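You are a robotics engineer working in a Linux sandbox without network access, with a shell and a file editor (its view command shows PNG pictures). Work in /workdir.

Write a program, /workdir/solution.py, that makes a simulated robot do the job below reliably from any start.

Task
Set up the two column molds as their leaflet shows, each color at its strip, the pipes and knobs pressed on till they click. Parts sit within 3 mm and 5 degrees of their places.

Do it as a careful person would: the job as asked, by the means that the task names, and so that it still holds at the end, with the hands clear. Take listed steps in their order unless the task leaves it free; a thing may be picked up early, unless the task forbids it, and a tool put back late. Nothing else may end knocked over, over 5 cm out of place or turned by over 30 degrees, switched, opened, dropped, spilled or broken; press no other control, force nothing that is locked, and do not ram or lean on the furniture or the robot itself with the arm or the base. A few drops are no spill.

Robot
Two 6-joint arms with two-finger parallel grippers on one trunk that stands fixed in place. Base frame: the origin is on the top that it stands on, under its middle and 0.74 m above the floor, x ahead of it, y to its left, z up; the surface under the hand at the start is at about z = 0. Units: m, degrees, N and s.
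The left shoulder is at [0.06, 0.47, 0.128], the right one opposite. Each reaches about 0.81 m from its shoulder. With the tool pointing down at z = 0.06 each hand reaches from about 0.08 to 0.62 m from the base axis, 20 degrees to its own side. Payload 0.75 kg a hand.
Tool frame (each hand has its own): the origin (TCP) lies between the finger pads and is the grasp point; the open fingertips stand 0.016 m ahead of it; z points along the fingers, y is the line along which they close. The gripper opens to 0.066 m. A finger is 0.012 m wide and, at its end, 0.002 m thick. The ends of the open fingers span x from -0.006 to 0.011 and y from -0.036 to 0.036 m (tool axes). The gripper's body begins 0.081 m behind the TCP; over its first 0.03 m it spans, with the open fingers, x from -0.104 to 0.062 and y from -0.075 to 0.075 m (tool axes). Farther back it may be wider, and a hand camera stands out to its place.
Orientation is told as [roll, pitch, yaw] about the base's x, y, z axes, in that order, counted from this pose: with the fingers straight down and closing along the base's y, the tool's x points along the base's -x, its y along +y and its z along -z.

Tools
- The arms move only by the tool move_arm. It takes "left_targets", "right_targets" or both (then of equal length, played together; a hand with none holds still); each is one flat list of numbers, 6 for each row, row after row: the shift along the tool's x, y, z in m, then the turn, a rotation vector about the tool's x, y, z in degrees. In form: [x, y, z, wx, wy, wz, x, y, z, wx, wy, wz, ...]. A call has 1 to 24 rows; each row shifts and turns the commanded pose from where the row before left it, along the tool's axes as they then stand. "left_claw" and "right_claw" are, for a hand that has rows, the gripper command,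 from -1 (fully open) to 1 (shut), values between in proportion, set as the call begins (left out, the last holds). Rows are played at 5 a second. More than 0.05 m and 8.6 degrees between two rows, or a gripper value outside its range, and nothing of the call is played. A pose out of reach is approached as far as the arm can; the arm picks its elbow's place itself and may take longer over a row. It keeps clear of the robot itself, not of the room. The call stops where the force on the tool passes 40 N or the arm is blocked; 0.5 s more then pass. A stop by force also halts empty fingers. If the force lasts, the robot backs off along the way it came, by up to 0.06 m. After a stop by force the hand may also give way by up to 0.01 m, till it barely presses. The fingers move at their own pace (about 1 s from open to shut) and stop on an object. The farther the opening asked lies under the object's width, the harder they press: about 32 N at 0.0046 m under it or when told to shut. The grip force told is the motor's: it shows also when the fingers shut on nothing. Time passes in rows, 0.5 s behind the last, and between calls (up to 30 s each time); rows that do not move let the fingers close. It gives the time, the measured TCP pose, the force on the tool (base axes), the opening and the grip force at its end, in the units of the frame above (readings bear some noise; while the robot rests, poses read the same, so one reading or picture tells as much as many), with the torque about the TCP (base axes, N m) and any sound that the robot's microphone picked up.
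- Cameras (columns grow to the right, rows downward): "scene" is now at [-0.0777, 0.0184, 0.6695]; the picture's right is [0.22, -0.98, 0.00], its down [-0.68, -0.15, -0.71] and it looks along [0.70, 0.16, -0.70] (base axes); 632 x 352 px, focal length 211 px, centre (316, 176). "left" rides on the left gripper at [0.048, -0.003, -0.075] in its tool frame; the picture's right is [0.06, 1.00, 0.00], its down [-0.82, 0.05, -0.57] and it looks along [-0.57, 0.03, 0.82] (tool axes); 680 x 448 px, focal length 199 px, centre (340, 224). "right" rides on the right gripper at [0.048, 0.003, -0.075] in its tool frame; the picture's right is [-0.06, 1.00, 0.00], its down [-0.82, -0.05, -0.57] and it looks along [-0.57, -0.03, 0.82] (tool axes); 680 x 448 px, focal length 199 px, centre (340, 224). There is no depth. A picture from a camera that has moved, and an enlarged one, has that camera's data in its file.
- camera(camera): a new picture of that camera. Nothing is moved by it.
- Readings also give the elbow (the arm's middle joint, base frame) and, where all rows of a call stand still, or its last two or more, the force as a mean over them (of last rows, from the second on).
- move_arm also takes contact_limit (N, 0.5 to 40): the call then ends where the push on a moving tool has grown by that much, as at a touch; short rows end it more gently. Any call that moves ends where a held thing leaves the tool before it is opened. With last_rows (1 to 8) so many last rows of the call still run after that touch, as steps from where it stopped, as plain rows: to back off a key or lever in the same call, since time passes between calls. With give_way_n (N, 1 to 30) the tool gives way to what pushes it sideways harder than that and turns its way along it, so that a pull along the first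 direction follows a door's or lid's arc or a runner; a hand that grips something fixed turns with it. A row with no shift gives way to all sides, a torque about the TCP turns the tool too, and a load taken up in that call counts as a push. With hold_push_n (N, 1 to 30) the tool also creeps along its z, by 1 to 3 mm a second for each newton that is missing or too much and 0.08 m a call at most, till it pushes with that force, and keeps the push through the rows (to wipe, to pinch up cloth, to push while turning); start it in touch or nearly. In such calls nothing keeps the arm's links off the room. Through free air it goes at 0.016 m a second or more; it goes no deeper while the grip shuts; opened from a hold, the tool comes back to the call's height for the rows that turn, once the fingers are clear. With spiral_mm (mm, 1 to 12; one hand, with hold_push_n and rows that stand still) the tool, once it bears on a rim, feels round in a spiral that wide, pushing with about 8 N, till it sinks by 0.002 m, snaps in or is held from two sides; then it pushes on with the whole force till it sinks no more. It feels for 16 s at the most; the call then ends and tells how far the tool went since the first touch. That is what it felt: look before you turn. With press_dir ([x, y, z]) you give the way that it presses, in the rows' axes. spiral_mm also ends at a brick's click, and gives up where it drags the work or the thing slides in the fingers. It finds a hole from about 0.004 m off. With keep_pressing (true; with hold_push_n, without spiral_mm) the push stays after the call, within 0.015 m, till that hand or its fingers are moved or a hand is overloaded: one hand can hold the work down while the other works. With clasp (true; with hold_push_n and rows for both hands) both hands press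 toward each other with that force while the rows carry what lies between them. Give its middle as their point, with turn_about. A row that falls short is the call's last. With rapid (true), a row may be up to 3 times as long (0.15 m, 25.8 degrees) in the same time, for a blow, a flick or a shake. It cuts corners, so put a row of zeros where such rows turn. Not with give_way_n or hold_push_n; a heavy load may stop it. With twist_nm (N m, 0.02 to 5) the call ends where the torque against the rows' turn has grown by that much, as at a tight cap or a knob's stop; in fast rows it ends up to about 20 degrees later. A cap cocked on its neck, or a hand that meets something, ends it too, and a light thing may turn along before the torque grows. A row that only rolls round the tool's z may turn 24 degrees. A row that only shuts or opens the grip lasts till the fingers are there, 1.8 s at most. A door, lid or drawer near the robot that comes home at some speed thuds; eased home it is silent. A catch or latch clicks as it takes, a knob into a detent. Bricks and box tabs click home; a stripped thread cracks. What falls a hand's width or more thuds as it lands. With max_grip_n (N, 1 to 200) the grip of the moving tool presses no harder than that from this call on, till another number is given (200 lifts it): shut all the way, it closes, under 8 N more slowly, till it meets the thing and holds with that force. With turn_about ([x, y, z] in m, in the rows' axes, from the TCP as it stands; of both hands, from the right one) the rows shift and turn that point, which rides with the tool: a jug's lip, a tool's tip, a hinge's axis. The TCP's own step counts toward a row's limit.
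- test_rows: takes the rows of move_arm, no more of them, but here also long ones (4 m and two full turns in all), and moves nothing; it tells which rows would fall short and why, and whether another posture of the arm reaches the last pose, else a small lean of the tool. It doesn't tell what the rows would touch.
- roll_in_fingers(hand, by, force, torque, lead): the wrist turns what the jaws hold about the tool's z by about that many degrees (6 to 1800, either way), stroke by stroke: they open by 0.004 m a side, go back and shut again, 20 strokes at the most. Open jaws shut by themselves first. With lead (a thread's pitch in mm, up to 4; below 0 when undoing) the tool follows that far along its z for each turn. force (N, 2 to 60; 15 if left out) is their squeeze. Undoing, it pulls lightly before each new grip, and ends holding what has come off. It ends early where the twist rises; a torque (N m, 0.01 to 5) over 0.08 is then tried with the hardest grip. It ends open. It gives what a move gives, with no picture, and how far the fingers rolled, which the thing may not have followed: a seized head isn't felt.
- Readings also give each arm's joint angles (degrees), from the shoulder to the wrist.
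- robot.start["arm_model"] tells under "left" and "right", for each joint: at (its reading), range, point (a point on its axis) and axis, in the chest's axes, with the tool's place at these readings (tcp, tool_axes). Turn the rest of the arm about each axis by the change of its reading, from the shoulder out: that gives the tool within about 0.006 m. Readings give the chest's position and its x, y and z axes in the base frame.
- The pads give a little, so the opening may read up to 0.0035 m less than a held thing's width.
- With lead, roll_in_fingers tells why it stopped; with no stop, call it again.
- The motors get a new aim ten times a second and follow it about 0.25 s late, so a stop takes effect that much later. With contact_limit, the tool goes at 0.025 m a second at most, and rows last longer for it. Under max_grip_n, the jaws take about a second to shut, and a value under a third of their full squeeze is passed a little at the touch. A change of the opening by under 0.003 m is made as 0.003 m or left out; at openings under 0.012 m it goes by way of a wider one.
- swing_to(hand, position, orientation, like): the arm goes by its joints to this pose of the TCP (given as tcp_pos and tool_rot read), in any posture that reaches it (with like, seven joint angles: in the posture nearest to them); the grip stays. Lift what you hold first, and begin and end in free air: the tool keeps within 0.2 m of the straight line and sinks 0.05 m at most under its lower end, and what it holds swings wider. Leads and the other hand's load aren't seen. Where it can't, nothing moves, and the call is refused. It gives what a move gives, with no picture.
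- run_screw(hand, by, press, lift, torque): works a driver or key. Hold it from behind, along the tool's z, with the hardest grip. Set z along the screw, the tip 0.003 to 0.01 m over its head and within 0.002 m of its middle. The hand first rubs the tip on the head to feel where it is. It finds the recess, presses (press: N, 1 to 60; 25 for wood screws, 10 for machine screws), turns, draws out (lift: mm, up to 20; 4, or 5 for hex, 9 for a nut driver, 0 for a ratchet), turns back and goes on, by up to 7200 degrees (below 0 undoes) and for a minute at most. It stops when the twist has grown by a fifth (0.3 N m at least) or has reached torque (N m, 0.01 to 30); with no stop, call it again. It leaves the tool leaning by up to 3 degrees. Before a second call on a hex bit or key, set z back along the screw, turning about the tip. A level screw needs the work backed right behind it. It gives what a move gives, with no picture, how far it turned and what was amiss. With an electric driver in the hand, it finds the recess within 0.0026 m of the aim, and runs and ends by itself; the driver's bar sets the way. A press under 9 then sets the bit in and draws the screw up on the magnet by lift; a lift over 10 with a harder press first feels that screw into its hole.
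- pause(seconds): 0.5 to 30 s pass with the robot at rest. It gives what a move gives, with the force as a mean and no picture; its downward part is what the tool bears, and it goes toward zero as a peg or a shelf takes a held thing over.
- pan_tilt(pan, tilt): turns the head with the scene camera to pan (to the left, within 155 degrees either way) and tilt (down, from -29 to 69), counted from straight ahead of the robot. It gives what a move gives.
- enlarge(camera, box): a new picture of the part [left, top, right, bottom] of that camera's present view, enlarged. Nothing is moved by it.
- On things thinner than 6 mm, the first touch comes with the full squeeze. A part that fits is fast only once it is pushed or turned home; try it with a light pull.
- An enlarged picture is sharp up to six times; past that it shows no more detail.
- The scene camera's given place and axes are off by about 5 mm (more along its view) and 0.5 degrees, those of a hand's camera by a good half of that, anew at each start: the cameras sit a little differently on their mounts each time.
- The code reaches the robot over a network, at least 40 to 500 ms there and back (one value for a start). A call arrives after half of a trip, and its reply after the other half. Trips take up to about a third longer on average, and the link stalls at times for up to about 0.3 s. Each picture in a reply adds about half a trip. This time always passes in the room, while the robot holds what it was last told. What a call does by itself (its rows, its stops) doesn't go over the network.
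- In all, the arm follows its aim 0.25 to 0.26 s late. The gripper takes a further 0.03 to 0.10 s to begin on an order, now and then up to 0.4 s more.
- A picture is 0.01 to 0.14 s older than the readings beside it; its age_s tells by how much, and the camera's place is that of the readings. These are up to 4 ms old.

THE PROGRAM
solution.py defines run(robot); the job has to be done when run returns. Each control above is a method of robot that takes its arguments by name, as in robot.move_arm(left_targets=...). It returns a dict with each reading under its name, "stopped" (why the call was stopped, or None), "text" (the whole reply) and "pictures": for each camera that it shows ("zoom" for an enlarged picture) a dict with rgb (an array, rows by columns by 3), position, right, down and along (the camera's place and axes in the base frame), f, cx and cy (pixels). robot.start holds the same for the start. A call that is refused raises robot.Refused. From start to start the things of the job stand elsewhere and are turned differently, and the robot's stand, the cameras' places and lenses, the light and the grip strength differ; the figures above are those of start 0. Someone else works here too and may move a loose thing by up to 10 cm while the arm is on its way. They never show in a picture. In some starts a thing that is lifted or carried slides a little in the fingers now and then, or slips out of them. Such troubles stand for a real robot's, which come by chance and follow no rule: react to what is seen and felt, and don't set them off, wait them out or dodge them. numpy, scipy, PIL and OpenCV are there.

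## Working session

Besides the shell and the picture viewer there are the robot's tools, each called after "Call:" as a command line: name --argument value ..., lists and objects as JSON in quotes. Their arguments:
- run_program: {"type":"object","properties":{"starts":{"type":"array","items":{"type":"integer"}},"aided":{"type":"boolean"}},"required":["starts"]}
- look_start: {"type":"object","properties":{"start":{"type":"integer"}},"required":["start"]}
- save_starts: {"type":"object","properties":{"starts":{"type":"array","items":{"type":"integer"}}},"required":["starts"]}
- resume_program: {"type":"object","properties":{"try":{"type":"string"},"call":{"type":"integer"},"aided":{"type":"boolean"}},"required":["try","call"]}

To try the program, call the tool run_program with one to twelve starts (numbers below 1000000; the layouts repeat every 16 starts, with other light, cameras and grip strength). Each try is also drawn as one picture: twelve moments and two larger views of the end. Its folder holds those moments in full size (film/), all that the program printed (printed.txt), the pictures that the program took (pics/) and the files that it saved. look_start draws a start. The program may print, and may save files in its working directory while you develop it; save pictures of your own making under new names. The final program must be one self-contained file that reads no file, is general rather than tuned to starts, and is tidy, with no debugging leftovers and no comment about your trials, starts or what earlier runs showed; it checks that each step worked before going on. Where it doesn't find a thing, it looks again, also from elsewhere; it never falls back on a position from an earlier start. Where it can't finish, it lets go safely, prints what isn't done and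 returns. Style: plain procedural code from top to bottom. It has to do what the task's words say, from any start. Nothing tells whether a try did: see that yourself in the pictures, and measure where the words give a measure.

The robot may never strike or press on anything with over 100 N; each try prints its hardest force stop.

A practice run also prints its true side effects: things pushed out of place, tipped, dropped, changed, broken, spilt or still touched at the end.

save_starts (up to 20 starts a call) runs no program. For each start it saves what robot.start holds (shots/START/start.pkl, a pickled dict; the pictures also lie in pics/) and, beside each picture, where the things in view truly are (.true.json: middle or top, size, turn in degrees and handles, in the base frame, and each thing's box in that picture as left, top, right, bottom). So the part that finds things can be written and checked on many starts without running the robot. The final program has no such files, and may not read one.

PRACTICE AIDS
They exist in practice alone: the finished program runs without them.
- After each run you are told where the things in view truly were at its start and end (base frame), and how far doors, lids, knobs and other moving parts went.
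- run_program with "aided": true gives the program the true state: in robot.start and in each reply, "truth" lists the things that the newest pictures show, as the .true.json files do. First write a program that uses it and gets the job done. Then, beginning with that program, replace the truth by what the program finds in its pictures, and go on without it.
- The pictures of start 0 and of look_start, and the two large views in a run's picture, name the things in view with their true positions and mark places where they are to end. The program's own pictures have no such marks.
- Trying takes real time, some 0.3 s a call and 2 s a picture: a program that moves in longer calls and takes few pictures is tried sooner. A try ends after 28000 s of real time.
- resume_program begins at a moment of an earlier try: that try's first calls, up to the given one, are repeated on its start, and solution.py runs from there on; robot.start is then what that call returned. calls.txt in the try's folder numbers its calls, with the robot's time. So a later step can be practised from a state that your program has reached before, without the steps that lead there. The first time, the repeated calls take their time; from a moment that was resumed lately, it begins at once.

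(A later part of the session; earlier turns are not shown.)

```bash
cd /workdir && cat src/p3*.py src/p4*.py
```

```text
# ---------------------------------------------------------------- shapes


def new_body(kind, T, colour=None, opening=0.0):
    return Record(kind=kind, T=T, colour=colour, opening=opening, placed=False)


def line(start, end, step):
    """Points along a straight edge, each followed by the edge's direction."""
    start, end = np.array(start, float), np.array(end, float)
    count = int(np.clip(length(end - start) / step, 2, 100))
    return np.c_[start + np.outer((np.arange(count) + 0.5) / count, end - start), np.tile(unit(end - start), (count, 1))]


def ring(radius, z, step, y=0.0):
    a = np.linspace(0, 2 * np.pi, int(np.clip(2 * np.pi * radius / step, 16, 160)), endpoint=False)
    return np.c_[radius * np.cos(a), y + radius * np.sin(a), z + 0 * a, -np.sin(a), np.cos(a), 0 * a]


def rectangle(x0, x1, y0, y1, z, step):
    corners = [(x0, y0, z), (x1, y0, z), (x1, y1, z), (x0, y1, z)]
    return np.vstack([line(corners[i - 1], corners[i], step) for i in range(4)])


def flanks(radius, z0, z1, eye, step):
    """The two sides of a cylinder as seen from eye."""
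    distance = length(eye[:2])
    if distance < 1.05 * radius:
        return np.zeros((0, 6))
    angles = np.arctan2(eye[1], eye[0]) + np.array([1, -1]) * np.arccos(radius / distance)
    return np.vstack([line([x, y, z0], [x, y, z1], step) for x, y in radius * np.c_[np.cos(angles), np.sin(angles)]])


def rounded_end(radius, top, rounding, eye, step):
    """The outline of a cylinder's rounded upper edge as seen from eye."""
    edge = ring(radius - rounding, top - rounding, step)
    outward, sight = unit(edge[:, :3] * [1, 1, 0]), unit(eye - edge[:, :3])
    normal = unit(outward * sight[:, 2:] - UP * (outward * sight).sum(1, keepdims=True))
    edge[:, :3] += rounding * normal
    return edge[(normal[:, 2] > 0) & (sight[:, 2] > 0)]


def box_corners(low, high):
    return np.array(list(product(*zip(low, high))))


def on_both_fingers(points, opening):
    return [(points + [0, opening / 2, 0]) * [1, side, 1] for side in (-1, 1)]


def outline(body, eye, step):
    """The edges of a body that may show from eye, in the body's frame."""
    if body.kind == "stand":
        edges = [rectangle(-STAND_HALF_WIDTH, STAND_HALF_WIDTH, -STAND_HALF_LENGTH, STAND_HALF_LENGTH, STAND_HEIGHT, step)]
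        for y in (-SEAT_OFFSET, SEAT_OFFSET):
            edges.append(rectangle(STRIP_NEAR, STRIP_FAR, y - STRIP_HALF_LENGTH, y + STRIP_HALF_LENGTH, STAND_HEIGHT, step))
            if not any(part.placed and length(part.T[:2, 3] - carry(body.T, [0, y, 0])[:2]) < 0.01 for part in world.parts):
                edges.append(ring(RECESS_RADIUS, STAND_HEIGHT, step, y))
    elif body.kind == "cup":
        edges = [ring(CUP_RADIUS, CUP_HEIGHT, step), ring(CUP_MOUTH, CUP_HEIGHT, step), ring(CUP_RADIUS, 0, step),
                 flanks(CUP_RADIUS, 0, CUP_HEIGHT, eye, step)]
    elif body.kind == "pipe":
        edges = [ring(PIPE_RADIUS, 0, step), ring(PIPE_RADIUS, PIPE_LENGTH, step), flanks(PIPE_RADIUS, 0, PIPE_LENGTH, eye, step)]
    elif body.kind == "screen":
        edges = [ring(DISC_RADIUS, 0, step), ring(DISC_RADIUS, DISC_HEIGHT, step),
                 flanks(ROD_RADIUS, 0.014, ROD_LENGTH - 0.002, eye, 2 * step), rounded_end(ROD_RADIUS, ROD_LENGTH, ROD_ROUNDING, eye, step / 2)]
    elif body.kind == "bar":
        edges = [rectangle(-BAR_HALF_WIDTH, BAR_HALF_WIDTH, -BAR_HALF_LENGTH, BAR_HALF_LENGTH, z, step) for z in (BAR_LUG, BAR_HEIGHT)]
        edges += [ring(HOLE_RADIUS, BAR_HEIGHT, step / 2, y) for y in (-SEAT_OFFSET, SEAT_OFFSET)]
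    elif body.kind == "knob":
        edges = [ring(KNOB_RADIUS, 0, step), flanks(KNOB_RADIUS, 0, KNOB_HEIGHT - KNOB_ROUNDING, eye, step),
                 rounded_end(KNOB_RADIUS, KNOB_HEIGHT, KNOB_ROUNDING, eye, step)]
    else:
        edges = [line(corner[a], corner[a] + share * (corner[b] - corner[a]), step)
                 for corner in on_both_fingers(FINGER, body.opening) for a, b, share in ((0, 1, 1), (0, 4, 0.7), (3, 7, 0.55))]
    return np.vstack(edges)


@lru_cache(maxsize=64)
def opaque_parts(kind, opening):
    """What of a body blocks the view: convex solids as planes, and tubes as (bore, radius, foot, top)."""
    spare = box_corners([-0.001, 0, 0], [0.001, 0.001, 0.001])
    solids, tubes = {
        "stand": ([box_corners([-STAND_HALF_WIDTH, -STAND_HALF_LENGTH, 0], [STAND_HALF_WIDTH, STAND_HALF_LENGTH, STAND_HEIGHT])], []),
        "cup": ([], [(CUP_MOUTH - 0.001, CUP_RADIUS, 0, CUP_HEIGHT), (0, CUP_RADIUS, 0, CUP_FLOOR)]),
        "pipe": ([], []),
        "screen": ([], [(0, DISC_RADIUS, 0, DISC_HEIGHT), (0, ROD_RADIUS, 0, ROD_LENGTH - ROD_ROUNDING)]),
        "bar": ([box_corners([-BAR_HALF_WIDTH, -BAR_HALF_LENGTH, BAR_LUG], [BAR_HALF_WIDTH, BAR_HALF_LENGTH, BAR_HEIGHT])], []),
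        "knob": ([], [(0, KNOB_RADIUS, 0, KNOB_HEIGHT - KNOB_ROUNDING)]),
        "fingers": ([*on_both_fingers((FINGER[:, None] + spare).reshape(-1, 3), opening),
                     *on_both_fingers(box_corners(*FINGER_CARRIAGE), opening), box_corners(*FINGER_RAIL)], []),
    }[kind]
    return [np.unique(ConvexHull(corners).equations.round(6), axis=0) for corners in solids], tubes


def cylinder_span(starts, ways, radius):
    """From where to where rays run inside an endless cylinder about z."""
    a, b = (ways[:, :2] ** 2).sum(1) + 1e-12, (starts[:, :2] * ways[:, :2]).sum(1)
    half = np.sqrt(np.maximum(b * b - a * ((starts[:, :2] ** 2).sum(1) - radius**2), 0))
    return (-b - half) / a, (-b + half) / a


def hidden(points, eye, bodies):
    """Which points lie behind one of the bodies."""
    blocked, skin = np.zeros(len(points), bool), 0.00025
    for body in bodies:
        starts = carry(inverse(body.T), points)
        ways = carry(inverse(body.T), eye) - starts + 1e-9
        solids, tubes = opaque_parts(body.kind, round(body.opening, 4))
        for planes in solids:
            rate = ways @ planes[:, :3].T
            at = -(planes[:, 3] + skin + starts @ planes[:, :3].T) / rate
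            blocked |= np.where(rate < 0, at, 0).max(1, initial=0) < np.where(rate > 0, at, 1).min(1, initial=1)
        for bore, radius, foot, top in tubes:
            ends = np.sort([(foot + skin - starts[:, 2]) / ways[:, 2], (top - skin - starts[:, 2]) / ways[:, 2]], 0)
            enter, leave = cylinder_span(starts, ways, radius - skin)
            enter, leave = np.maximum(np.maximum(enter, ends[0]), 0), np.minimum(np.minimum(leave, ends[1]), 1)
            bore_enter, bore_leave = cylinder_span(starts, ways, bore + skin if bore else 0)
            blocked |= (leave > enter) & ~((bore_enter <= enter) & (bore_leave >= leave))
    return blocked


# ---------------------------------------------------------------- pictures and edge fitting


def camera_pose(picture):
    u, _, vt = np.linalg.svd(np.c_[picture["right"], picture["down"], picture["along"]])
    return pose(picture["position"], u @ vt)


def new_view(picture, T):
    """A picture as lightness, yellowness and redness, with its camera."""
    red, green, blue = np.moveaxis(np.log(picture["rgb"].astype(np.float32) + 10), 2, 0)
    return Record(T=T, f=picture["f"], centre=np.array([picture["cx"], picture["cy"]]), size=np.array(red.shape[::-1]),
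                  tones=np.dstack([(red + green + blue) / 3, (red + green) / 2 - blue, red - green]), blurred={}, moments={}, riders=[]
                  , rgb=picture["rgb"]  #D
                  )


def project(view, points):
    seen = (np.asarray(points) - view.T[:3, 3]) @ view.T[:3, :3]
    return view.centre + view.f * seen[..., :2] / np.maximum(seen[..., 2:], 1e-4)


def in_frame(view, pixels):
    return np.all((pixels > 2) & (pixels < view.size - 2), -1)


def blurred(view, sigma):
    if sigma not in view.blurred:
        view.blurred[sigma] = cv2.GaussianBlur(view.tones, (0, 0), sigma)
    return view.blurred[sigma]


def blockers(view, bodies):
    """The bodies together with those that ride with the view's camera."""
    return list(bodies) + [Record(**{**vars(body), "T": view.T @ T}) for body, T in view.riders
                           if not any(body is other for other in bodies)]


def visible_edges(view, body, bodies):
    """Edge points of a body that show in the view: in the body's frame, as pixels, and their normals there."""
    eye = carry(inverse(body.T), view.T[:3, 3])
    edges = outline(body, eye, 4 * length(eye) / view.f)
    points = carry(body.T, edges[:, :3])
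    pixels = project(view, points)
    shown = in_frame(view, pixels) & (points[:, 2] > -0.002)
    if body.kind != "fingers":
        shown[shown] = ~hidden(points[shown], view.T[:3, 3], blockers(view, bodies))
    along = unit(project(view, points + 1e-4 * edges[:, 3:] @ body.T[:3, :3].T) - pixels)
    return edges[shown, :3], pixels[shown], along[shown, ::-1] * [1, -1]


def nearest_edges(view, pixels, normals, sigma):
    """How far along each normal the likeliest edge of the picture lies, and how clear it is."""
    blur, reach = 0.7 if sigma < 3 else 1.2, int(2.5 * sigma + 2)
    offsets = np.arange(-reach, reach + 0.1, 0.5)
    grid = (pixels[:, None] + offsets[:, None] * normals[:, None] - 0.5).astype(np.float32)
    tones = cv2.remap(blurred(view, blur), grid[..., 0], grid[..., 1], cv2.INTER_LINEAR, borderMode=cv2.BORDER_REPLICATE)
    slope = length((tones[:, 2:] - tones[:, :-2]) * [1, 1.3, 1.3]) * (blur + 0.7) * 2.5
    before, at, after = slope[:, :-2], slope[:, 1:-1], slope[:, 2:]
    score = ((at >= after) & (at > before)) * at / (at + 0.25) * np.exp(-0.5 * (offsets[2:-2] / sigma) ** 2)
    best, found = (np.arange(len(score)), score.argmax(1)), score.max(1) > 0
    fine = 0.25 * (before - after)[best] / np.minimum((before - 2 * at + after)[best], -1e-9)
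    return (offsets[2:-2][best[1]] + fine) * found, np.clip((at[best] - 0.04) / 0.15, 0, 1) * found


def loose(thing, turn, shift, axes=np.eye(3)):
    """Lets a body or camera move in a fit, by about these angles and distances along the axes."""
    frame = np.kron(np.eye(2), axes)
    spread = np.r_[np.broadcast_to(turn, 3), np.broadcast_to(shift, 3)]
    return Record(thing=thing, start=thing.T, weight=frame @ np.diag(1 / spread**2) @ frame.T)


def fit(views, bodies, free, others=(), sigmas=(4, 2.5, 1.5, 1, 1)):
    """Moves the free things until the bodies' edges lie on those of the pictures.

    Each body is told how many of its edge points showed and what share of them found an edge.
    Returns the information matrix of the free things' twists.
    """
    slots = {id(entry.thing): slice(6 * i, 6 * i + 6) for i, entry in enumerate(free)}
    for sigma in sigmas:
        matches = []
        for view in views:
            for body in bodies:
                points, pixels, normals = visible_edges(view, body, [*bodies, *others])
                if len(points) >= 5:
                    offsets, clarity = nearest_edges(view, pixels, normals, sigma)
                    matches.append(Record(view=view, body=body, points=points, normals=normals, clarity=clarity,
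                                          pixels=pixels + offsets[:, None] * normals))
        for tolerance in sigma * np.array([1, 0.6, 0.4]):
            A, b = np.zeros((6 * len(free), 6 * len(free))), np.zeros(6 * len(free))
            for entry in free:
                slot = slots[id(entry.thing)]
                A[slot, slot] += entry.weight
                b[slot] -= entry.weight @ twist_between(entry.start, entry.thing.T)
            for match in matches:
                view, points = match.view, carry(match.body.T, match.points)
                match.misses = ((match.pixels - project(view, points)) * match.normals).sum(1)
                seen = carry(inverse(view.T), points)
                gain = np.c_[match.normals, -(match.normals * seen[:, :2]).sum(1) / seen[:, 2]]
                gain = gain * (view.f / seen[:, 2:]) @ view.T[:3, :3].T
                J = np.zeros((len(points), len(b)))
                for thing, sign in ((match.body, 1), (view, -1)):
                    if id(thing) in slots:
                        J[:, slots[id(thing)]] = sign * np.c_[np.cross(points - thing.T[:3, 3], gain), gain]
                weights = match.clarity / (1 + (match.misses / tolerance) ** 2) / sigma**2
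                A += J.T @ (J * weights[:, None])
                b += J.T @ (weights * match.misses)
            step = np.linalg.solve(A, b)
            for entry in free:
                entry.thing.T = nudged(entry.thing.T, step[slots[id(entry.thing)]])
    for body in bodies:
        hits = [(np.abs(match.misses) < 1) & (match.clarity > 0.15) for match in matches if match.body is body]
        body.shown = sum(map(len, hits))
        body.support = np.concatenate(hits).mean() if hits else 0.0
    return A


def best_shift(view, bodies, reach, others=()):
    """The shift in pixels that best lays the bodies' edges on the picture's, and how well it does."""
    if reach not in view.moments:
        dx, dy = (cv2.Sobel(blurred(view, 1.0), -1, *order) / 8 for order in ((1, 0), (0, 1)))
        view.moments[reach] = [np.pad(moment.sum(2), reach) for moment in (dx * dx, dx * dy, dy * dy)]
    xx, xy, yy = view.moments[reach]
    total, count = np.zeros((2 * reach + 1, 2 * reach + 1), np.float32), 20
    for body in bodies:
        _, pixels, normals = visible_edges(view, body, [*bodies, *others])
        count += len(pixels)
        for (u, v), (a, b) in zip(pixels.astype(int), normals):
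            window = np.s_[v:v + len(total), u:u + len(total)]
            across, whole = a * a * xx[window] + 2 * a * b * xy[window] + b * b * yy[window], xx[window] + yy[window]
            total += across**2 / ((whole + 0.0002) * (whole + 1e-6))
    _, best, _, place = cv2.minMaxLoc(cv2.GaussianBlur(total, (0, 0), 1))
    return (np.array(place) - reach) * (best > 0), best / count


def turn_view_onto(view, bodies, reach, others=()):
    """Turns the camera so that the bodies' edges come close to where the picture has them."""
    ray = np.r_[(project(view, bodies[0].T[:3, 3]) - view.centre) / view.f, 1]
    found = ray + np.r_[best_shift(view, bodies, reach, others)[0] / view.f, 0]
    view.T = nudged(view.T, np.r_[view.T[:3, :3] @ np.cross(unit(found), unit(ray)), 0, 0, 0])


# ---------------------------------------------------------------- finding things


@lru_cache(maxsize=None)
def surface(kind):
    """Points on the outside of a body."""
    def rings(radius, heights):
        return np.vstack([ring(radius, z, 0.012)[:, :3] for z in heights])

    def slab(half_width, half_length, heights):
        return np.vstack([rectangle(-half_width, half_width, -half_length, half_length, z, 0.008)[:, :3] for z in heights])

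    return {
        "stand": slab(STAND_HALF_WIDTH, STAND_HALF_LENGTH, (0, STAND_HEIGHT)),
        "cup": rings(CUP_RADIUS, (0, CUP_HEIGHT)),
        "pipe": rings(PIPE_RADIUS, np.linspace(0, PIPE_LENGTH, 5)),
        "screen": np.vstack([rings(DISC_RADIUS, (0, DISC_HEIGHT)), rings(ROD_RADIUS, np.linspace(0.02, ROD_LENGTH, 9))[::4]]),
        "bar": slab(BAR_HALF_WIDTH, BAR_HALF_LENGTH, (0, BAR_HEIGHT)),
        "knob": rings(KNOB_RADIUS, (0, KNOB_HEIGHT)),
    }[kind]


def middle_of(body):
    return carry(body.T, [0, 0, surface(body.kind)[:, 2].max() / 2])


def rest_poses(kind):
    """The ways a part can rest on the table, the usual one first, with its middle over the origin."""
    tips = {"stand": [0], "cup": [0, 180, 90], "pipe": [90, 0], "screen": [0, 97], "bar": [0, 180, 90], "knob": [0, 90, 180]}[kind]
    poses = []
    for tip in tips:
        R = spin(1, tip * DEG)
        middle = middle_of(new_body(kind, pose(R=R)))
        poses.append(pose([-middle[0], -middle[1], -(surface(kind) @ R.T)[:, 2].min()], R))
    return poses


def looks_same_turned(kind, T):
    return kind not in ("stand", "bar") and abs(T[2, 2]) > 0.9


def colour_marks(kind, colour):
    """Groups of points of a body, each with the colour that shows there."""
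    points = surface(kind)
    if kind == "stand":
        strips = [[(STRIP_NEAR + STRIP_FAR) / 2, side * SEAT_OFFSET + y, STAND_HEIGHT] for side in (-1, 1) for y in (-0.013, 0, 0.013)]
        return [("dark", points[points[:, 0] > -0.03][::3] * [0.85, 0.93, 1]), ("strip", np.array(strips))]
    if kind == "screen":
        return [(colour, np.vstack([ring(DISC_RADIUS - 0.002, 0.002, 1)[:, :3], ring(0.004, 0.006, 1)[::2, :3]]))]
    middle = points.mean(0)
    return [(colour, middle + (points - middle) * ([0.6, 0.95, 0.6] if kind == "bar" else [0.85, 0.85, 0.93]))]


def ramp(values, start, full):
    return np.clip((values - start) / (full - start), 0, 1)


def on_table(view, pixels, z=0.0):
    """Where the rays through these pixels meet a level plane."""
    rays = np.concatenate([(pixels - view.centre) / view.f, np.ones(pixels.shape[:-1] + (1,))], -1) @ view.T[:3, :3].T
    return view.T[:3, 3] + rays * ((z - view.T[2, 3]) / np.minimum(rays[..., 2], -1e-3))[..., None]


def pixel_grid(view):
    return np.moveaxis(np.indices(view.size[::-1])[::-1], 0, -1) + 0.5


def colour_maps(view):
    """For each colour of the kit, how much each pixel has it, judged against the table's wood."""
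    if not hasattr(view, "colours"):
        tones = blurred(view, 0.7)
        places = on_table(view, pixel_grid(view)[::4, ::4])
        near = (places[..., 0] > 0) & (places[..., 0] < 0.55) & (np.abs(places[..., 1] - 0.1) < 0.45)
        samples = tones[::4, ::4][near] if near.sum() > 300 else tones[::4, ::4].reshape(-1, 3)
        samples = samples[samples[:, 0] > np.percentile(samples[:, 0], 90) - 0.6]
        wood = np.median(samples[samples[:, 1] > np.percentile(samples[:, 1], 80) - 0.12], 0)
        light, yellow, red = np.moveaxis(tones - wood, 2, 0)
        view.colours = {
            "blue": ramp(yellow, -0.4, -0.55) * ramp(red, -0.15, -0.28),
            "pink": ramp(red, 0.12, 0.24) * ramp(yellow, 0.1, -0.02),
            "grey": ramp(yellow, -0.07, -0.13) * ramp(yellow, -0.6, -0.45) * ramp(red, 0.04, -0.01) * ramp(light, -0.75, -0.5),
            "tan": ramp(yellow, 0.05, 0.12) * ramp(yellow, 0.55, 0.4) * ramp(red, 0.3, 0.22),
            "dark": ramp(light, -0.4, -0.65) * ramp(yellow, -0.08, -0.16),
            "wood": ramp(np.abs(yellow), 0.16, 0.1) * ramp(np.abs(red), 0.13, 0.08) * ramp(light, -0.8, -0.6),
        }
        view.colours["strip"] = np.maximum(view.colours["blue"], view.colours["pink"])
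    return view.colours


def sample(view, image, points):
    """The image's values where these points show; zero outside of it."""
    pixels = project(view, points)
    u, v = np.moveaxis(np.clip(pixels, 0, view.size - 1).astype(int), -1, 0)
    return image[v, u] * in_frame(view, pixels)


def colour_score(view, kind, colour, T, unclaimed=1):
    """How well the picture has a body's colours if the body is at these poses."""
    scores = [sample(view, colour_maps(view)[name] * unclaimed, carry(T, points)).mean(-1) for name, points in colour_marks(kind, colour)]
    return np.prod(scores, 0) ** (1 / len(scores))


def silhouettes(view, bodies, margin):
    """The pixels that the bodies cover, and those within margin pixels of them."""
    mask = np.zeros(view.size[::-1], np.uint8)
    for body in bodies:
        points = surface(body.kind)
        pieces = [points[points[:, 2] < 0.01], points[points[:, 2] > 0.01]] if body.kind == "screen" else [points]
        for piece in pieces:
            pixels = np.clip(project(view, carry(body.T, piece)), -3000, 3000)
            cv2.fillConvexPoly(mask, cv2.convexHull(pixels.astype(np.int32)), 1)
    return cv2.dilate(mask, cv2.getStructuringElement(cv2.MORPH_ELLIPSE, (2 * margin + 1,) * 2)) > 0


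def before_backdrop(points):
    """How far points lie in front of the leaflets, which lean back."""
    return np.interp(points[..., 1], GRID_Y, world.backdrop) + points[..., 2] * LEAFLET_SLOPE - points[..., 0]


def guesses(view, kind, colour, known):
    """Likely poses of a part on the table by its colours, the best first."""
    places = TABLE[(TABLE[..., 0] > 0.02) & (np.abs(TABLE[..., 1] - 0.1) < 0.48) & (before_backdrop(TABLE) > 0.008)]
    places = places[distance_to(places + 0.01 * UP, known) > 0.006]
    beyond = before_backdrop(on_table(view, pixel_grid(view))) < 0
    unclaimed = np.where(silhouettes(view, known, 1) | beyond, 0.4, 1).astype(np.float32)
    name, marks = colour_marks(kind, colour)[0]
    nearby = cv2.dilate(cv2.blur(colour_maps(view)[name] * unclaimed, (3, 3)), np.ones((5, 5)))
    found = []
    for rank, rest in enumerate(rest_poses(kind)):
        turns = [0] if looks_same_turned(kind, rest) else np.arange(0, 360 if kind == "stand" else 180, 6) * DEG
        ranked = []
        for turn in turns:
            T = pose(R=spin(2, turn)) @ rest
            probes = carry(T, marks[::len(marks) // 7])
            likely = places[sample(view, nearby, places + probes.mean(0)) > 0.35]
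            likely = likely[sample(view, nearby, likely[:, None] + probes).mean(1) > 0.45]
            poses = shifted(T, likely)
            ranked += zip(colour_score(view, kind, colour, poses, unclaimed) - 0.2 * (rank > 0), likely, poses)
        kept = []
        for score, place, T in sorted(ranked, key=lambda entry: -entry[0]):
            if score < 0.25 or len(kept) == 3:
                break
            if all(length(place - other) > 0.03 for other in kept):
                kept.append(place)
                found.append((score, T))
    return [T for _, T in sorted(found, key=lambda entry: -entry[0])]


def fit_on_table(view, body, others, reach, swing=0.0, give=1e-5):
    """Fits a body that rests within reach of its pose and is turned by up to swing.

    give is how far the camera's height may be off.
    """
    start, pivot = body.T, carry(body.T, colour_marks(body.kind, body.colour)[0][1].mean(0))
    reach = int(reach * view.f / length(pivot - view.T[:3, 3])) + 1
    trials = []
    for turn in [0] if looks_same_turned(body.kind, start) else np.arange(-swing, swing + 0.001, 3 * DEG):
        body.T = pose(pivot, spin(2, turn)) @ shifted(start, -pivot)
        shift, score = best_shift(view, [body], reach, others)
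        trials.append((score, shifted(body.T, on_table(view, project(view, pivot) + shift, pivot[2]) - pivot)))
    body.T = max(trials, key=lambda trial: trial[0])[1]
    fit([view], [body], [loose(body, [2 * give, 2 * give, 10 * DEG], [0.01, 0.01, give])], others)
    return body.support * min(1.0, colour_score(view, body.kind, body.colour, body.T) / 0.7) * min(1.0, body.shown / 25)


def map_surroundings(view, known):
    """Notes where the free table ends, at the leaflets and the wall, and what else lies on it."""
    wood = sample(view, colour_maps(view)["wood"], TABLE) > 0.5
    patches, _ = ndimage.label(ndimage.binary_opening(wood, np.ones((3, 3))))
    bare = np.isin(patches, np.flatnonzero(np.bincount(patches.ravel())[1:] > 300) + 1)
    ends = np.where(bare, TABLE[..., 0], -1).max(0)
    world.backdrop = ndimage.grey_erosion(ndimage.grey_closing(ends, 41, mode="nearest"), 5)
    world.wall = np.median(np.where(bare, TABLE[..., 1], -1).max(1)[(GRID_X > 0.25) & (GRID_X < 0.55)])
    unexplained = sample(view, ~silhouettes(view, known, int(view.f / 60)), TABLE) & (before_backdrop(TABLE) > 0.01)
    clutter = ndimage.binary_opening(~wood & unexplained, np.ones((2, 2)))
    world.clutter = ndimage.distance_transform_edt(~clutter) * GRID_STEP
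```

```bash
cd /workdir && cat src/p5*.py src/p6*.py
```

```text
# ---------------------------------------------------------------- keeping clear


def distance_to(points, bodies):
    """Distance from each point to the nearest of the bodies, taken as solid; below zero inside."""
    nearest = np.ones(points.shape[:-1])
    for body in bodies:
        local = (points - body.T[:3, 3]) @ body.T[:3, :3]
        if body.kind in ("stand", "bar"):
            size = surface(body.kind).max(0)
            pieces = [np.abs(local - UP * size[2] / 2) - size * [1, 1, 0.5]]
        else:
            cylinders = {"cup": [(CUP_RADIUS, CUP_HEIGHT)], "pipe": [(PIPE_RADIUS, PIPE_LENGTH)], "knob": [(KNOB_RADIUS, KNOB_HEIGHT)],
                         "screen": [(DISC_RADIUS, DISC_HEIGHT), (ROD_RADIUS + 0.002, ROD_LENGTH)]}[body.kind]
            radial = np.hypot(local[..., 0], local[..., 1])
            pieces = [np.stack([radial - radius, np.abs(local[..., 2] - height / 2) - height / 2], -1) for radius, height in cylinders]
        for beyond in pieces:
            nearest = np.minimum(nearest, length(np.maximum(beyond, 0)) + np.minimum(beyond.max(-1), 0))
    return nearest


def box_points(low, high):
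    """Points on the edges and faces of a box."""
    axes = [np.linspace(a, b, int((b - a) / 0.018) + 2) for a, b in zip(low, high)]
    points = np.array(list(product(*axes)))
    return points[((points == low) | (points == high)).any(1)]


@lru_cache(maxsize=16)
def hand_points(opening):
    """Points of the fingers, and of the rest of the hand, in tool axes."""
    finger = np.vstack([FINGER[:4] + share * (FINGER[4:] - FINGER[:4]) for share in (0, 0.15, 0.3, 0.5, 0.75, 1)])
    bulk = [box_points(*box) for box in (FINGER_RAIL, *HAND_BOXES)] + on_both_fingers(box_corners(*FINGER_CARRIAGE), opening)
    return np.vstack(on_both_fingers(finger, opening)), np.vstack(bulk)


def distance_to_room(points):
    """Distance from each point to the leaflets, the wall, the head's pole and what else lies on the table."""
    x, y, z = np.moveaxis(points, -1, 0)
    cells = [np.clip(((axis - grid[0]) / GRID_STEP + 0.5).astype(int), 0, len(grid) - 1) for axis, grid in ((x, GRID_X), (y, GRID_Y))]
    return np.min([np.hypot(world.clutter[cells[0], cells[1]], np.maximum(z - CLUTTER_HEIGHT, 0)),
                   np.maximum(before_backdrop(points), z - LEAFLET_HEIGHT), world.wall - 0.01 - y, np.hypot(x, y) - 0.05], 0)


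def distance_to_link(points, start, end):
    start, way = start[:, None], (end - start)[:, None]
    share = np.clip(((points - start) * way).sum(-1) / (way * way).sum(-1), 0, 1)
    return length(points - start - share[..., None] * way)


def clearance(arm, q, opening, bodies, target=None, load=None):
    """The least room that the arm has at each of the joint angles q; load is a held part's points in tool axes.

    At a target the fingers are guided by sight: they may touch it, and their room counts threefold.
    """
    T, joints, _ = chain(arm, q + arm.offsets)
    T, (shoulder, _, elbow, wrist, _, _) = arm.correction @ T, carry(arm.correction, joints)
    fingers, bulk = (carry(T, points) for points in hand_points(round(opening, 3)))
    shares = np.linspace(0, 1, 7)[:, None]
    links = np.concatenate([elbow[:, None] + shares * (wrist - elbow)[:, None],
                            wrist[:, None] + 0.06 * shares[::3] * T[:, None, :3, 2]], 1)
    hand = bulk if load is None else np.concatenate([bulk, carry(T, load)], 1)

    def room(points, obstacles):
        return np.min([distance_to(points, obstacles), distance_to_room(points), points[..., 2]], (0, 2))

    rooms = [room(fingers, bodies) * (3 if target else 1), room(hand, bodies + [target] * bool(target)) - 0.002,
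             room(links, bodies) - 0.045]
    rooms.append(distance_to_link(hand, elbow, wrist + 0.2 * (elbow - wrist)).min(1) - 0.03)
    rooms.append(distance_to_link(hand, shoulder - 0.1 * UP, elbow).min(1) - 0.07)
    parked = world.arms["left" if arm.side == "right" else "right"].shoulder[1]
    rooms.append(np.abs(hand[..., 1] - parked).min(1) - 0.1)
    return np.min(rooms, 0)


def known_bodies(without=None):
    """The stand and all parts whose place is known and that are not in a hand."""
    held = [arm.held for arm in world.arms.values()]
    return [body for body in [world.stand, *world.parts]
            if body.T is not None and body is not without and not any(body is part for part in held)]


def load_of(arm):
    return None if arm.held is None else carry(arm.in_hand, surface(arm.held.kind))


def route(arm, goal):
    """Joint angles to pass through on a clear way to goal, found by growing a tree from each end."""
    bodies, load, ends = known_bodies(), load_of(arm), np.array([arm.q, goal])
    at_ends = clearance(arm, ends, arm.opening, bodies, load=load)
    scale = np.array([0.5, 0.5, 0.4, 0.25, 0.25, 0.12])

    def clear(start, end):
        q = np.linspace(start, end, int(length((end - start) * scale) / 0.015) + 2)
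        needed = np.minimum(0.03, (at_ends - 0.003 + 0.15 * length((q[:, None] - ends) * scale)).min(1))
        return all(np.all(clearance(arm, q[i::4], arm.opening, bodies, load=load) > needed[i::4]) for i in range(min(4, len(q))))

    trees = [[[arm.q]], [[goal]]]
    path = [arm.q, goal] if clear(arm.q, goal) else None
    for attempt in range(600):
        if path:
            break
        mine, other = trees[attempt % 2], trees[1 - attempt % 2]
        if attempt < 80:
            raised = ends[0] + world.random.random() * (ends[1] - ends[0]) - np.array([0, 12, 8, 0, 0, 0]) * DEG
            q = np.clip(raised + world.random.normal(size=6) * 10 * DEG, JOINT_LOW, JOINT_HIGH)
        else:
            q = world.random.uniform(JOINT_LOW, JOINT_HIGH)
        branch = min(mine, key=lambda nodes: length((nodes[-1] - q) * scale))
        q = branch[-1] + (q - branch[-1]) * min(1.0, 0.15 / length((q - branch[-1]) * scale))
        if clear(branch[-1], q):
            mine.append(branch + [q])
            facing = min(other, key=lambda nodes: length((nodes[-1] - q) * scale))
            if clear(q, facing[-1]):
                path = (mine[-1] + facing[::-1])[::1 - 2 * (attempt % 2)]
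    if not path:
        raise Trouble("no clear way for the arm")
    short, at = [], 0
    while at < len(path) - 1:
        at = next(i for i in range(len(path) - 1, at, -1) if i == at + 1 or clear(path[at], path[i]))
        short.append(path[at])
    return short


def travel(arm, goal):
    """Takes the arm through free air to the joint angles goal."""
    if np.isnan(goal).any():
        raise Trouble("a pose is out of reach")
    arm.correction = arm.mounting
    stops = [arm.q] + route(arm, goal)
    slowing = goal + (stops[-2] - goal) * min(0.5, 2 * DEG / (np.abs(stops[-2] - goal).max() + 1e-9))
    aims = [q + arm.sag for q in stops[1:-1]] + [aim_for(arm, q, stops[-2]) for q in (slowing, (slowing + 3 * goal) / 4, goal)]
    if not drive(arm, aims, pace=0.04 if arm.held is None else 0.03) or np.abs(arm.q - goal).max() > 4 * DEG:
        raise Trouble("the arm was stopped on its way")


# ---------------------------------------------------------------- choosing grasps


def turns_of(kind):
    """The turns about its axis after which a part fits its place just the same."""
    return (np.array([90, 270]) if kind == "bar" else np.arange(0, 360, 15)) * DEG


def grasps_for(kind, askew):
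    """Tool poses in a part's frame: turned about its axis (first index) and tilted from it (second).

    The bar may also be taken askew, with the hand leaning away from what stands beside it.
    """
    hold, tilts = HOLDS[kind], np.arange(-142.5, 143, 7.5)
    grasps = []
    for roll in (0, -8, 8, -15, 15) if askew and kind == "bar" else (0,):
        R = spin(2, turns_of(kind)[:, None]) @ spin(1, tilts * DEG) @ spin(0, roll * DEG) @ TOOL_DOWN
        grasps.append(pose((hold.height + 0.00015 * abs(roll)) * UP - R @ [PINCH_X, 0, hold.depth], R))
    return np.concatenate(grasps), tilts


def way_out(tool):
    """The direction nearest to upward in which open fingers leave what lies between them."""
    return unit(UP - tool[..., :3, 1] * tool[..., 2:3, 1])


def pose_costs(arm, tools, opening, target, lift):
    """How awkward it is to come down by lift to each tool pose; infinite where it can't be done."""
    stages = np.array([joints_for(arm, shifted(tools, share * lift * way_out(tools))) for share in (0, 0.4, 1)])
    usable = ~np.isnan(stages).any((0, -1)) & (tools[..., 2, 2] < -0.4) & (np.abs(tools[..., 2, 1]) < 0.45)
    costs = np.full(usable.shape, np.inf)
    if usable.any():
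        q = stages[:, usable]
        bodies = known_bodies(world.part)
        room = np.min([clearance(arm, stage, opening, bodies, target) for stage in q], 0)
        margin = np.minimum(q - JOINT_LOW, JOINT_HIGH - q).min(0)
        awkward = 4 * ramp(room, 0.02, 0.005) ** 2 + 2 * (ramp(margin, 10 * DEG, 0) ** 2).sum(-1)
        awkward += 0.4 * q[0, :, 3] ** 2 + 0.1 * q[0, :, 5] ** 2 + 6 * tools[usable][:, 2, 1] ** 2
        costs[usable] = np.where((room > 0.006) & (margin.min(-1) > 0), awkward, np.inf)
    return costs


def plan_move(kind, start, goal, lift, askew=False):
    """The best arm and grasp that take a part from start and set it down at goal, or None."""
    hold, (grasps, tilts) = HOLDS[kind], grasps_for(kind, askew)
    opening, best = hold.width + 2 * hold.spare, None
    for arm in world.arms.values():
        taking = pose_costs(arm, start @ grasps, opening, new_body(kind, start), HOVER)
        if np.isfinite(taking).any():
            setting = pose_costs(arm, goal @ grasps, opening, new_body(kind, goal), lift).min(0)
            costs = taking + setting + ((np.abs(tilts) - hold.tilt) / 25) ** 2 + 0.5 * (not arm.sightings)
            index = np.unravel_index(costs.argmin(), costs.shape)
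            if np.isfinite(costs[index]) and (best is None or costs[index] < best.cost):
                best = Record(arm=arm, grasp=grasps[index], cost=costs[index], opening=opening, goal=goal)
    return best


def free_places():
    """Places on the table with much room around them, the nearest to the stand first."""
    places = TABLE[::8, ::8].reshape(-1, 3)
    places = places[(places[:, 0] > 0.14) & (np.abs(places[:, 1] - 0.1) < 0.35)] + 0.01 * UP
    room = np.minimum(distance_to(places, known_bodies(world.part)), distance_to_room(places))
    order = np.argsort(0.25 * length(places - world.stand.T[:3, 3]) - np.minimum(room, 0.09))
    return [places[i] * [1, 1, 0] for i in order if room[i] > 0.04]


def plan_relay(part, goal, lift):
    """The best move of a part to another place or side on the table from which it can be taken to goal, or None."""
    best, bodies = None, known_bodies(part)
    for place in free_places()[:36:3]:
        for rest in rest_poses(part.kind):
            for turn in [0] if looks_same_turned(part.kind, rest) else (0, 90):
                halfway = pose(place, spin(2, turn * DEG)) @ rest
                points = carry(halfway, surface(part.kind))
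                if min(distance_to(points, bodies).min(), distance_to_room(points).min()) < 0.015:
                    continue
                first = plan_move(part.kind, part.T, halfway, HOVER, askew=True)
                second = first and plan_move(part.kind, halfway, goal, lift)
                if second and (best is None or first.cost + second.cost < best.cost):
                    best = first
                    best.cost += second.cost
        if best is not None and best.cost < 6:
            break
    return best


# ---------------------------------------------------------------- looking with the head


def take_view(camera, T, points=None, spare=0.01):
    """A picture from a camera at the pose T, enlarged to the points and spare room around them."""
    if points is None:
        return new_view(world.robot.camera(camera=camera)["pictures"][camera], T)
    whole = world.cameras[camera]
    whole.T = T
    pixels, distance = np.clip(project(whole, points), 0, whole.size), length(points - T[:3, 3]).min()
    low, high = pixels.min(0), pixels.max(0)
    share = max(((high - low + 2 * spare * whole.f / distance) / whole.size).max(), 0.00035 * whole.f / distance, 1 / 6)
    size = whole.size * min(share, 1)
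    corner = np.clip((low + high - size) / 2, 0, whole.size - size)
    box = [int(round(x)) for x in (*corner, *(corner + size))]
    return new_view(world.robot.enlarge(camera=camera, box=box)["pictures"]["zoom"], T)


def points_of(*bodies):
    return np.vstack([carry(body.T, surface(body.kind)) for body in bodies])


def turn_head(pan, tilt):
    world.robot.pan_tilt(pan=pan, tilt=tilt)
    world.head_as_read = camera_pose(world.robot.camera(camera="scene")["pictures"]["scene"])


def head_view(points=None, spare=0.01):
    return take_view("scene", world.head_as_read @ world.head_error, points, spare)


def search(body, overview):
    """Finds a body on the table: tries the places that have its colour, close up. Tells whether it was found."""
    known = known_bodies(body)
    best = Record(merit=0.4, T=None)
    for T in guesses(overview, body.kind, body.colour, known)[:6]:
        body.T = T
        view = head_view(points_of(body), 0.02)
        swing = 180 * DEG if body.kind == "screen" else 12 * DEG
        merit = fit_on_table(view, body, known, 0.012, swing)
        note("search", body.kind, body.colour, middle_of(body), lean(body.T) / DEG, merit, body.support)  #D
        keep("search", view, [body], known)  #D
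        if merit > best.merit and distance_to(points_of(body), known).min() > -0.004:
            best = Record(merit=merit, T=body.T)
            if merit > (0.6 if body.kind == "pipe" else 0.8):
                break
    body.T = best.T
    if body.T is not None:
        body.colouring = colour_score(overview, body.kind, body.colour, body.T)
    return body.T is not None


def find_stand(overview):
    """Finds the stand, takes it as the measure of the head camera's error, and reads the colours of its strips."""
    stand = world.stand
    if not search(stand, overview):
        return False
    view = head_view(points_of(stand), 0.02)
    fit([view], [stand], [loose(view, 0.5 * DEG, 0.005), loose(stand, [1e-5, 1e-5, 0.1], [0.02, 0.02, 1e-5])])
    world.head_error = inverse(world.head_as_read) @ view.T
    strips = carry(stand.T, colour_marks("stand", None)[1][1]).reshape(2, -1, 3)
    side = np.argmax(sample(view, colour_maps(view)["pink"] - colour_maps(view)["blue"], strips).mean(1)) * 2 - 1
    world.seats = {"pink": side * SEAT_OFFSET, "blue": -side * SEAT_OFFSET}
    note("stand", stand.T[:3, 3], stand.support, twist_between(pose(), world.head_error), world.seats)  #D
    return True


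def follow_stand(overview):
    """Checks that the stand is where it was, and if not, finds it and shifts what is built on it."""
    stand, before = world.stand, world.stand.T
    built = [part for part in world.parts if part.placed]
    view = head_view(points_of(stand), 0.02)
    fit([view], [stand], [loose(stand, [1e-5, 1e-5, 0.02], [0.003, 0.003, 1e-5])], known_bodies(stand))
    note("follow", twist_between(before, stand.T), stand.support)  #D
    if stand.support < 0.5:
        relative = [(part, inverse(before) @ part.T) for part in built]
        for part in built:
            part.T = None
        found = search(stand, overview)
        stand.T = stand.T if found else before
        for part, T in relative:
            part.T = stand.T @ T
        return found
    if length(stand.T[:3, 3] - before[:3, 3]) < 0.0015 and length(twist_between(before, stand.T)[:3]) < DEG:
        stand.T = before
    for part in built:
        part.T = stand.T @ inverse(before) @ part.T
    return True


def survey(needed):
    """With the arms aside, brings the places of the stand and the loose parts up to date.

    Looks again with the head turned otherwise until the stand and one of the needed parts are found.
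    """
    for arm in world.arms.values():
        park(arm)
    area = box_corners([0.03, -0.3, 0], [0.66, 0.58, 0])
    for attempt, direction in enumerate(HEAD_DIRECTIONS):
        if direction != world.head_direction:
            world.head_direction = direction
            turn_head(*direction)
        whole, overview = head_view(), head_view(area)
        if world.stand.T is None:
            map_surroundings(whole, [])
            if not find_stand(overview):
                continue
            whole.T = overview.T = world.head_as_read @ world.head_error
        elif not follow_stand(overview):
            continue
        lying = [part for part in world.parts if not part.placed and not any(arm.held is part for arm in world.arms.values())]
        for part in lying:
            if part.T is not None and colour_score(overview, part.kind, part.colour, part.T) < part.colouring - 0.15:
                note("lost", part.kind, part.colour, colour_score(overview, part.kind, part.colour, part.T), part.colouring)  #D
                part.T = None
        for part in lying:
            if part.T is None:
                search(part, overview)
        map_surroundings(whole, known_bodies())
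        keep("overview", overview, known_bodies())  #D
        if not needed or any(part.T is not None for part in needed):
            return
    raise Trouble("the stand can't be seen" if world.stand.T is None or not needed else "it can't be found")


def park(arm):
    if np.abs(arm.q - PARKED).max() > 5 * DEG:
        travel(arm, PARKED)


# ---------------------------------------------------------------- looking with a hand


def hand_view(arm, points=None, spare=0.01):
    view = take_view(arm.side, tool_pose(arm) @ arm.lens, points, spare)
    view.riders = [(new_body("fingers", None, opening=arm.opening), inverse(arm.lens))]
    if arm.held is not None:
        view.riders.append((arm.held, inverse(arm.lens) @ arm.in_hand))
    return view


def measure_lens(arm, picture):
    """Finds the hand camera's true place from the outline of the fingers in its picture."""
    fingers = new_body("fingers", pose(UP), opening=arm.opening)
    view = new_view(picture, fingers.T @ arm.lens)
    light = np.exp(view.tones[..., :1] - np.percentile(view.tones[..., 0], 80))
    view.tones = (np.clip(light, 0.33, 0.6) * [4, 0, 0]).astype(np.float32)
    freedom = loose(view, 0.1 * DEG, 0.004)
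    view.T = shifted(view.T, -view.T[:3, :2] @ best_shift(view, [fingers], 20)[0] * 0.1 / view.f)
    fit([view], [fingers], [freedom])
    note("lens", arm.side, twist_between(freedom.start, view.T) * 1000, fingers.support)  #D
    if fingers.support > 0.6:
        arm.lens, arm.lens_doubt = inverse(fingers.T) @ view.T, 0.0007
    arm.lens_guess = arm.lens


def calibrate(arm):
    """Fits the joints' offsets, the arm's mounting and its camera's place to all sightings of the stand."""
    q, seen, weights = (np.array(column) for column in zip(*arm.sightings[:8], *arm.sightings[8:][-25:]))
    spread = np.r_[np.full(6, 2.5 * DEG), np.full(3, 0.3 * DEG), 0.01, 0.01, 0.004, np.full(3, 0.3 * DEG), np.full(3, arm.lens_doubt)]

    def model(x):
        x = x * spread
        return x[:6], nudged(pose(arm.shoulder), x[6:12]) @ pose(-arm.shoulder), nudged(arm.lens_guess, x[12:])

    def misses(x):
        offsets, mounting, lens = model(x)
        T = mounting @ chain(arm, q + offsets)[0] @ lens
        turns = Rotation.from_matrix(seen[:, :3, :3] @ np.swapaxes(T[:, :3, :3], 1, 2)).as_rotvec()
        scaled = (weights @ np.c_[turns, seen[:, :3, 3] - T[:, :3, 3]][..., None]).ravel()
        return np.r_[scaled / (1 + (scaled / 3) ** 2) ** 0.25, x]

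    result = least_squares(misses, np.zeros(18), method="lm")
    arm.offsets, arm.mounting, arm.lens = model(result.x)
    arm.correction = arm.mounting
    note("calibrated", arm.side, len(q), result.x[:9] * spread[:9] / DEG, result.x[9:12] * spread[9:12] * 1000, result.x[12:15] * spread[12:15] / DEG, result.x[15:] * spread[15:] * 1000, np.sqrt(np.mean(result.fun**2)))  #D


def sight_stand(arm, view, turn=0.4 * DEG, shift=0.002, parts=()):
    """Finds a hand camera's true pose from the stand, and on the way refits the given (part, turn, shift).

    Tells whether the stand was made out.
    """
    stand, start = world.stand, view.T
    bodies = [stand] + [part for part, _, _ in parts]
    others = [body for body in known_bodies() if not any(body is own for own in bodies)]
    free = [loose(view, turn, shift)] + [loose(*entry) for entry in parts]
    reach = 3 * turn + 2 * shift / length(stand.T[:3, 3] - start[:3, 3])
    turn_view_onto(view, bodies, min(int(reach * view.f) + 1, 60), others)
    information = fit([view], bodies, free, others, sigmas=(6, 4, 2.5, 1.5, 1, 1) if turn > DEG else (3, 2, 1.5, 1, 1))
    note("sight", twist_between(start, view.T)[:3] / DEG, twist_between(start, view.T)[3:] * 1000, [(b.kind, b.shown, b.support) for b in bodies])  #D
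    keep("sight", view, bodies, others)  #D
    if stand.support < 0.5 or stand.shown < 30:
        for entry in free:
            entry.thing.T = entry.start
        return False
    information[:6, :6] -= 0.99 * free[0].weight
    doubt = np.linalg.inv(information)[:6, :6] + np.diag(np.r_[np.full(3, 0.15 * DEG), np.full(3, 0.0007)] ** 2)
    view.sighting = (arm.q, view.T, np.linalg.cholesky(np.linalg.inv(doubt)).T)
    arm.correction = view.T @ inverse(tool_pose(arm) @ arm.lens) @ arm.correction
    return True


def lookouts(arm, points, near, far, room):
    """Many joint angles from which the hand's camera sees the points past the fingers, from near to far away."""
    q = world.random.uniform(JOINT_LOW + 5 * DEG, JOINT_HIGH - 5 * DEG, (150000, 6))
    T = arm.mounting @ chain(arm, q + arm.offsets)[0] @ arm.lens
    seen = (points - T[:, None, :3, 3]) @ T[:, :3, :3]
    across, down = np.moveaxis(seen[..., :2] / np.maximum(seen[..., 2:], 1e-3), 2, 0)
    sight = points.mean(0) - T[:, :3, 3]
    good = np.all((np.abs(across) < 1.1) & (down > -0.95) & (down < -0.15), 1) & (unit(sight)[:, 2] < -0.65)
    q = q[good & (length(sight) > near) & (length(sight) < far) & (np.abs(q[:, 3]) < 70 * DEG)][:400]
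    return q[clearance(arm, q, arm.opening, known_bodies(), load=load_of(arm)) > room] if len(q) else q


def learn_arm(arm):
    """Calibrates an arm by looking at the stand from several sides."""
    corners = carry(world.stand.T, box_corners([-0.04, -0.09, STAND_HEIGHT], [0.04, 0.09, STAND_HEIGHT])[::2])
    choices = lookouts(arm, corners, 0.17, 0.33, 0.05)
    visited = []
    while len(arm.sightings) < 6:
        if len(visited) == 12 or not len(choices):
            arm.sightings = []
            raise Trouble("the hand's camera can't make out the stand")
        if visited:
            q = choices[length((choices[:, None] - visited) * [3, 1.5, 1.5, 1, 1, 0.6]).min(1).argmax()]
        else:
            q = choices[length((choices - np.median(choices, 0)) * [1, 1, 1, 2, 1, 1]).argmin()]
        visited.append(q)
        travel(arm, q)
        if len(visited) == 1:
            measure_friction(arm)
            note("play", arm.play / DEG, arm.sag / DEG)  #D
        rough = len(arm.sightings) >= 3 or sight_stand(arm, hand_view(arm), 4 * DEG, 0.01)
        view = hand_view(arm, corners, 0.02)
        if rough and sight_stand(arm, view, 0.95 * DEG, 0.005):
            arm.sightings.append(view.sighting)
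            calibrate(arm)
```

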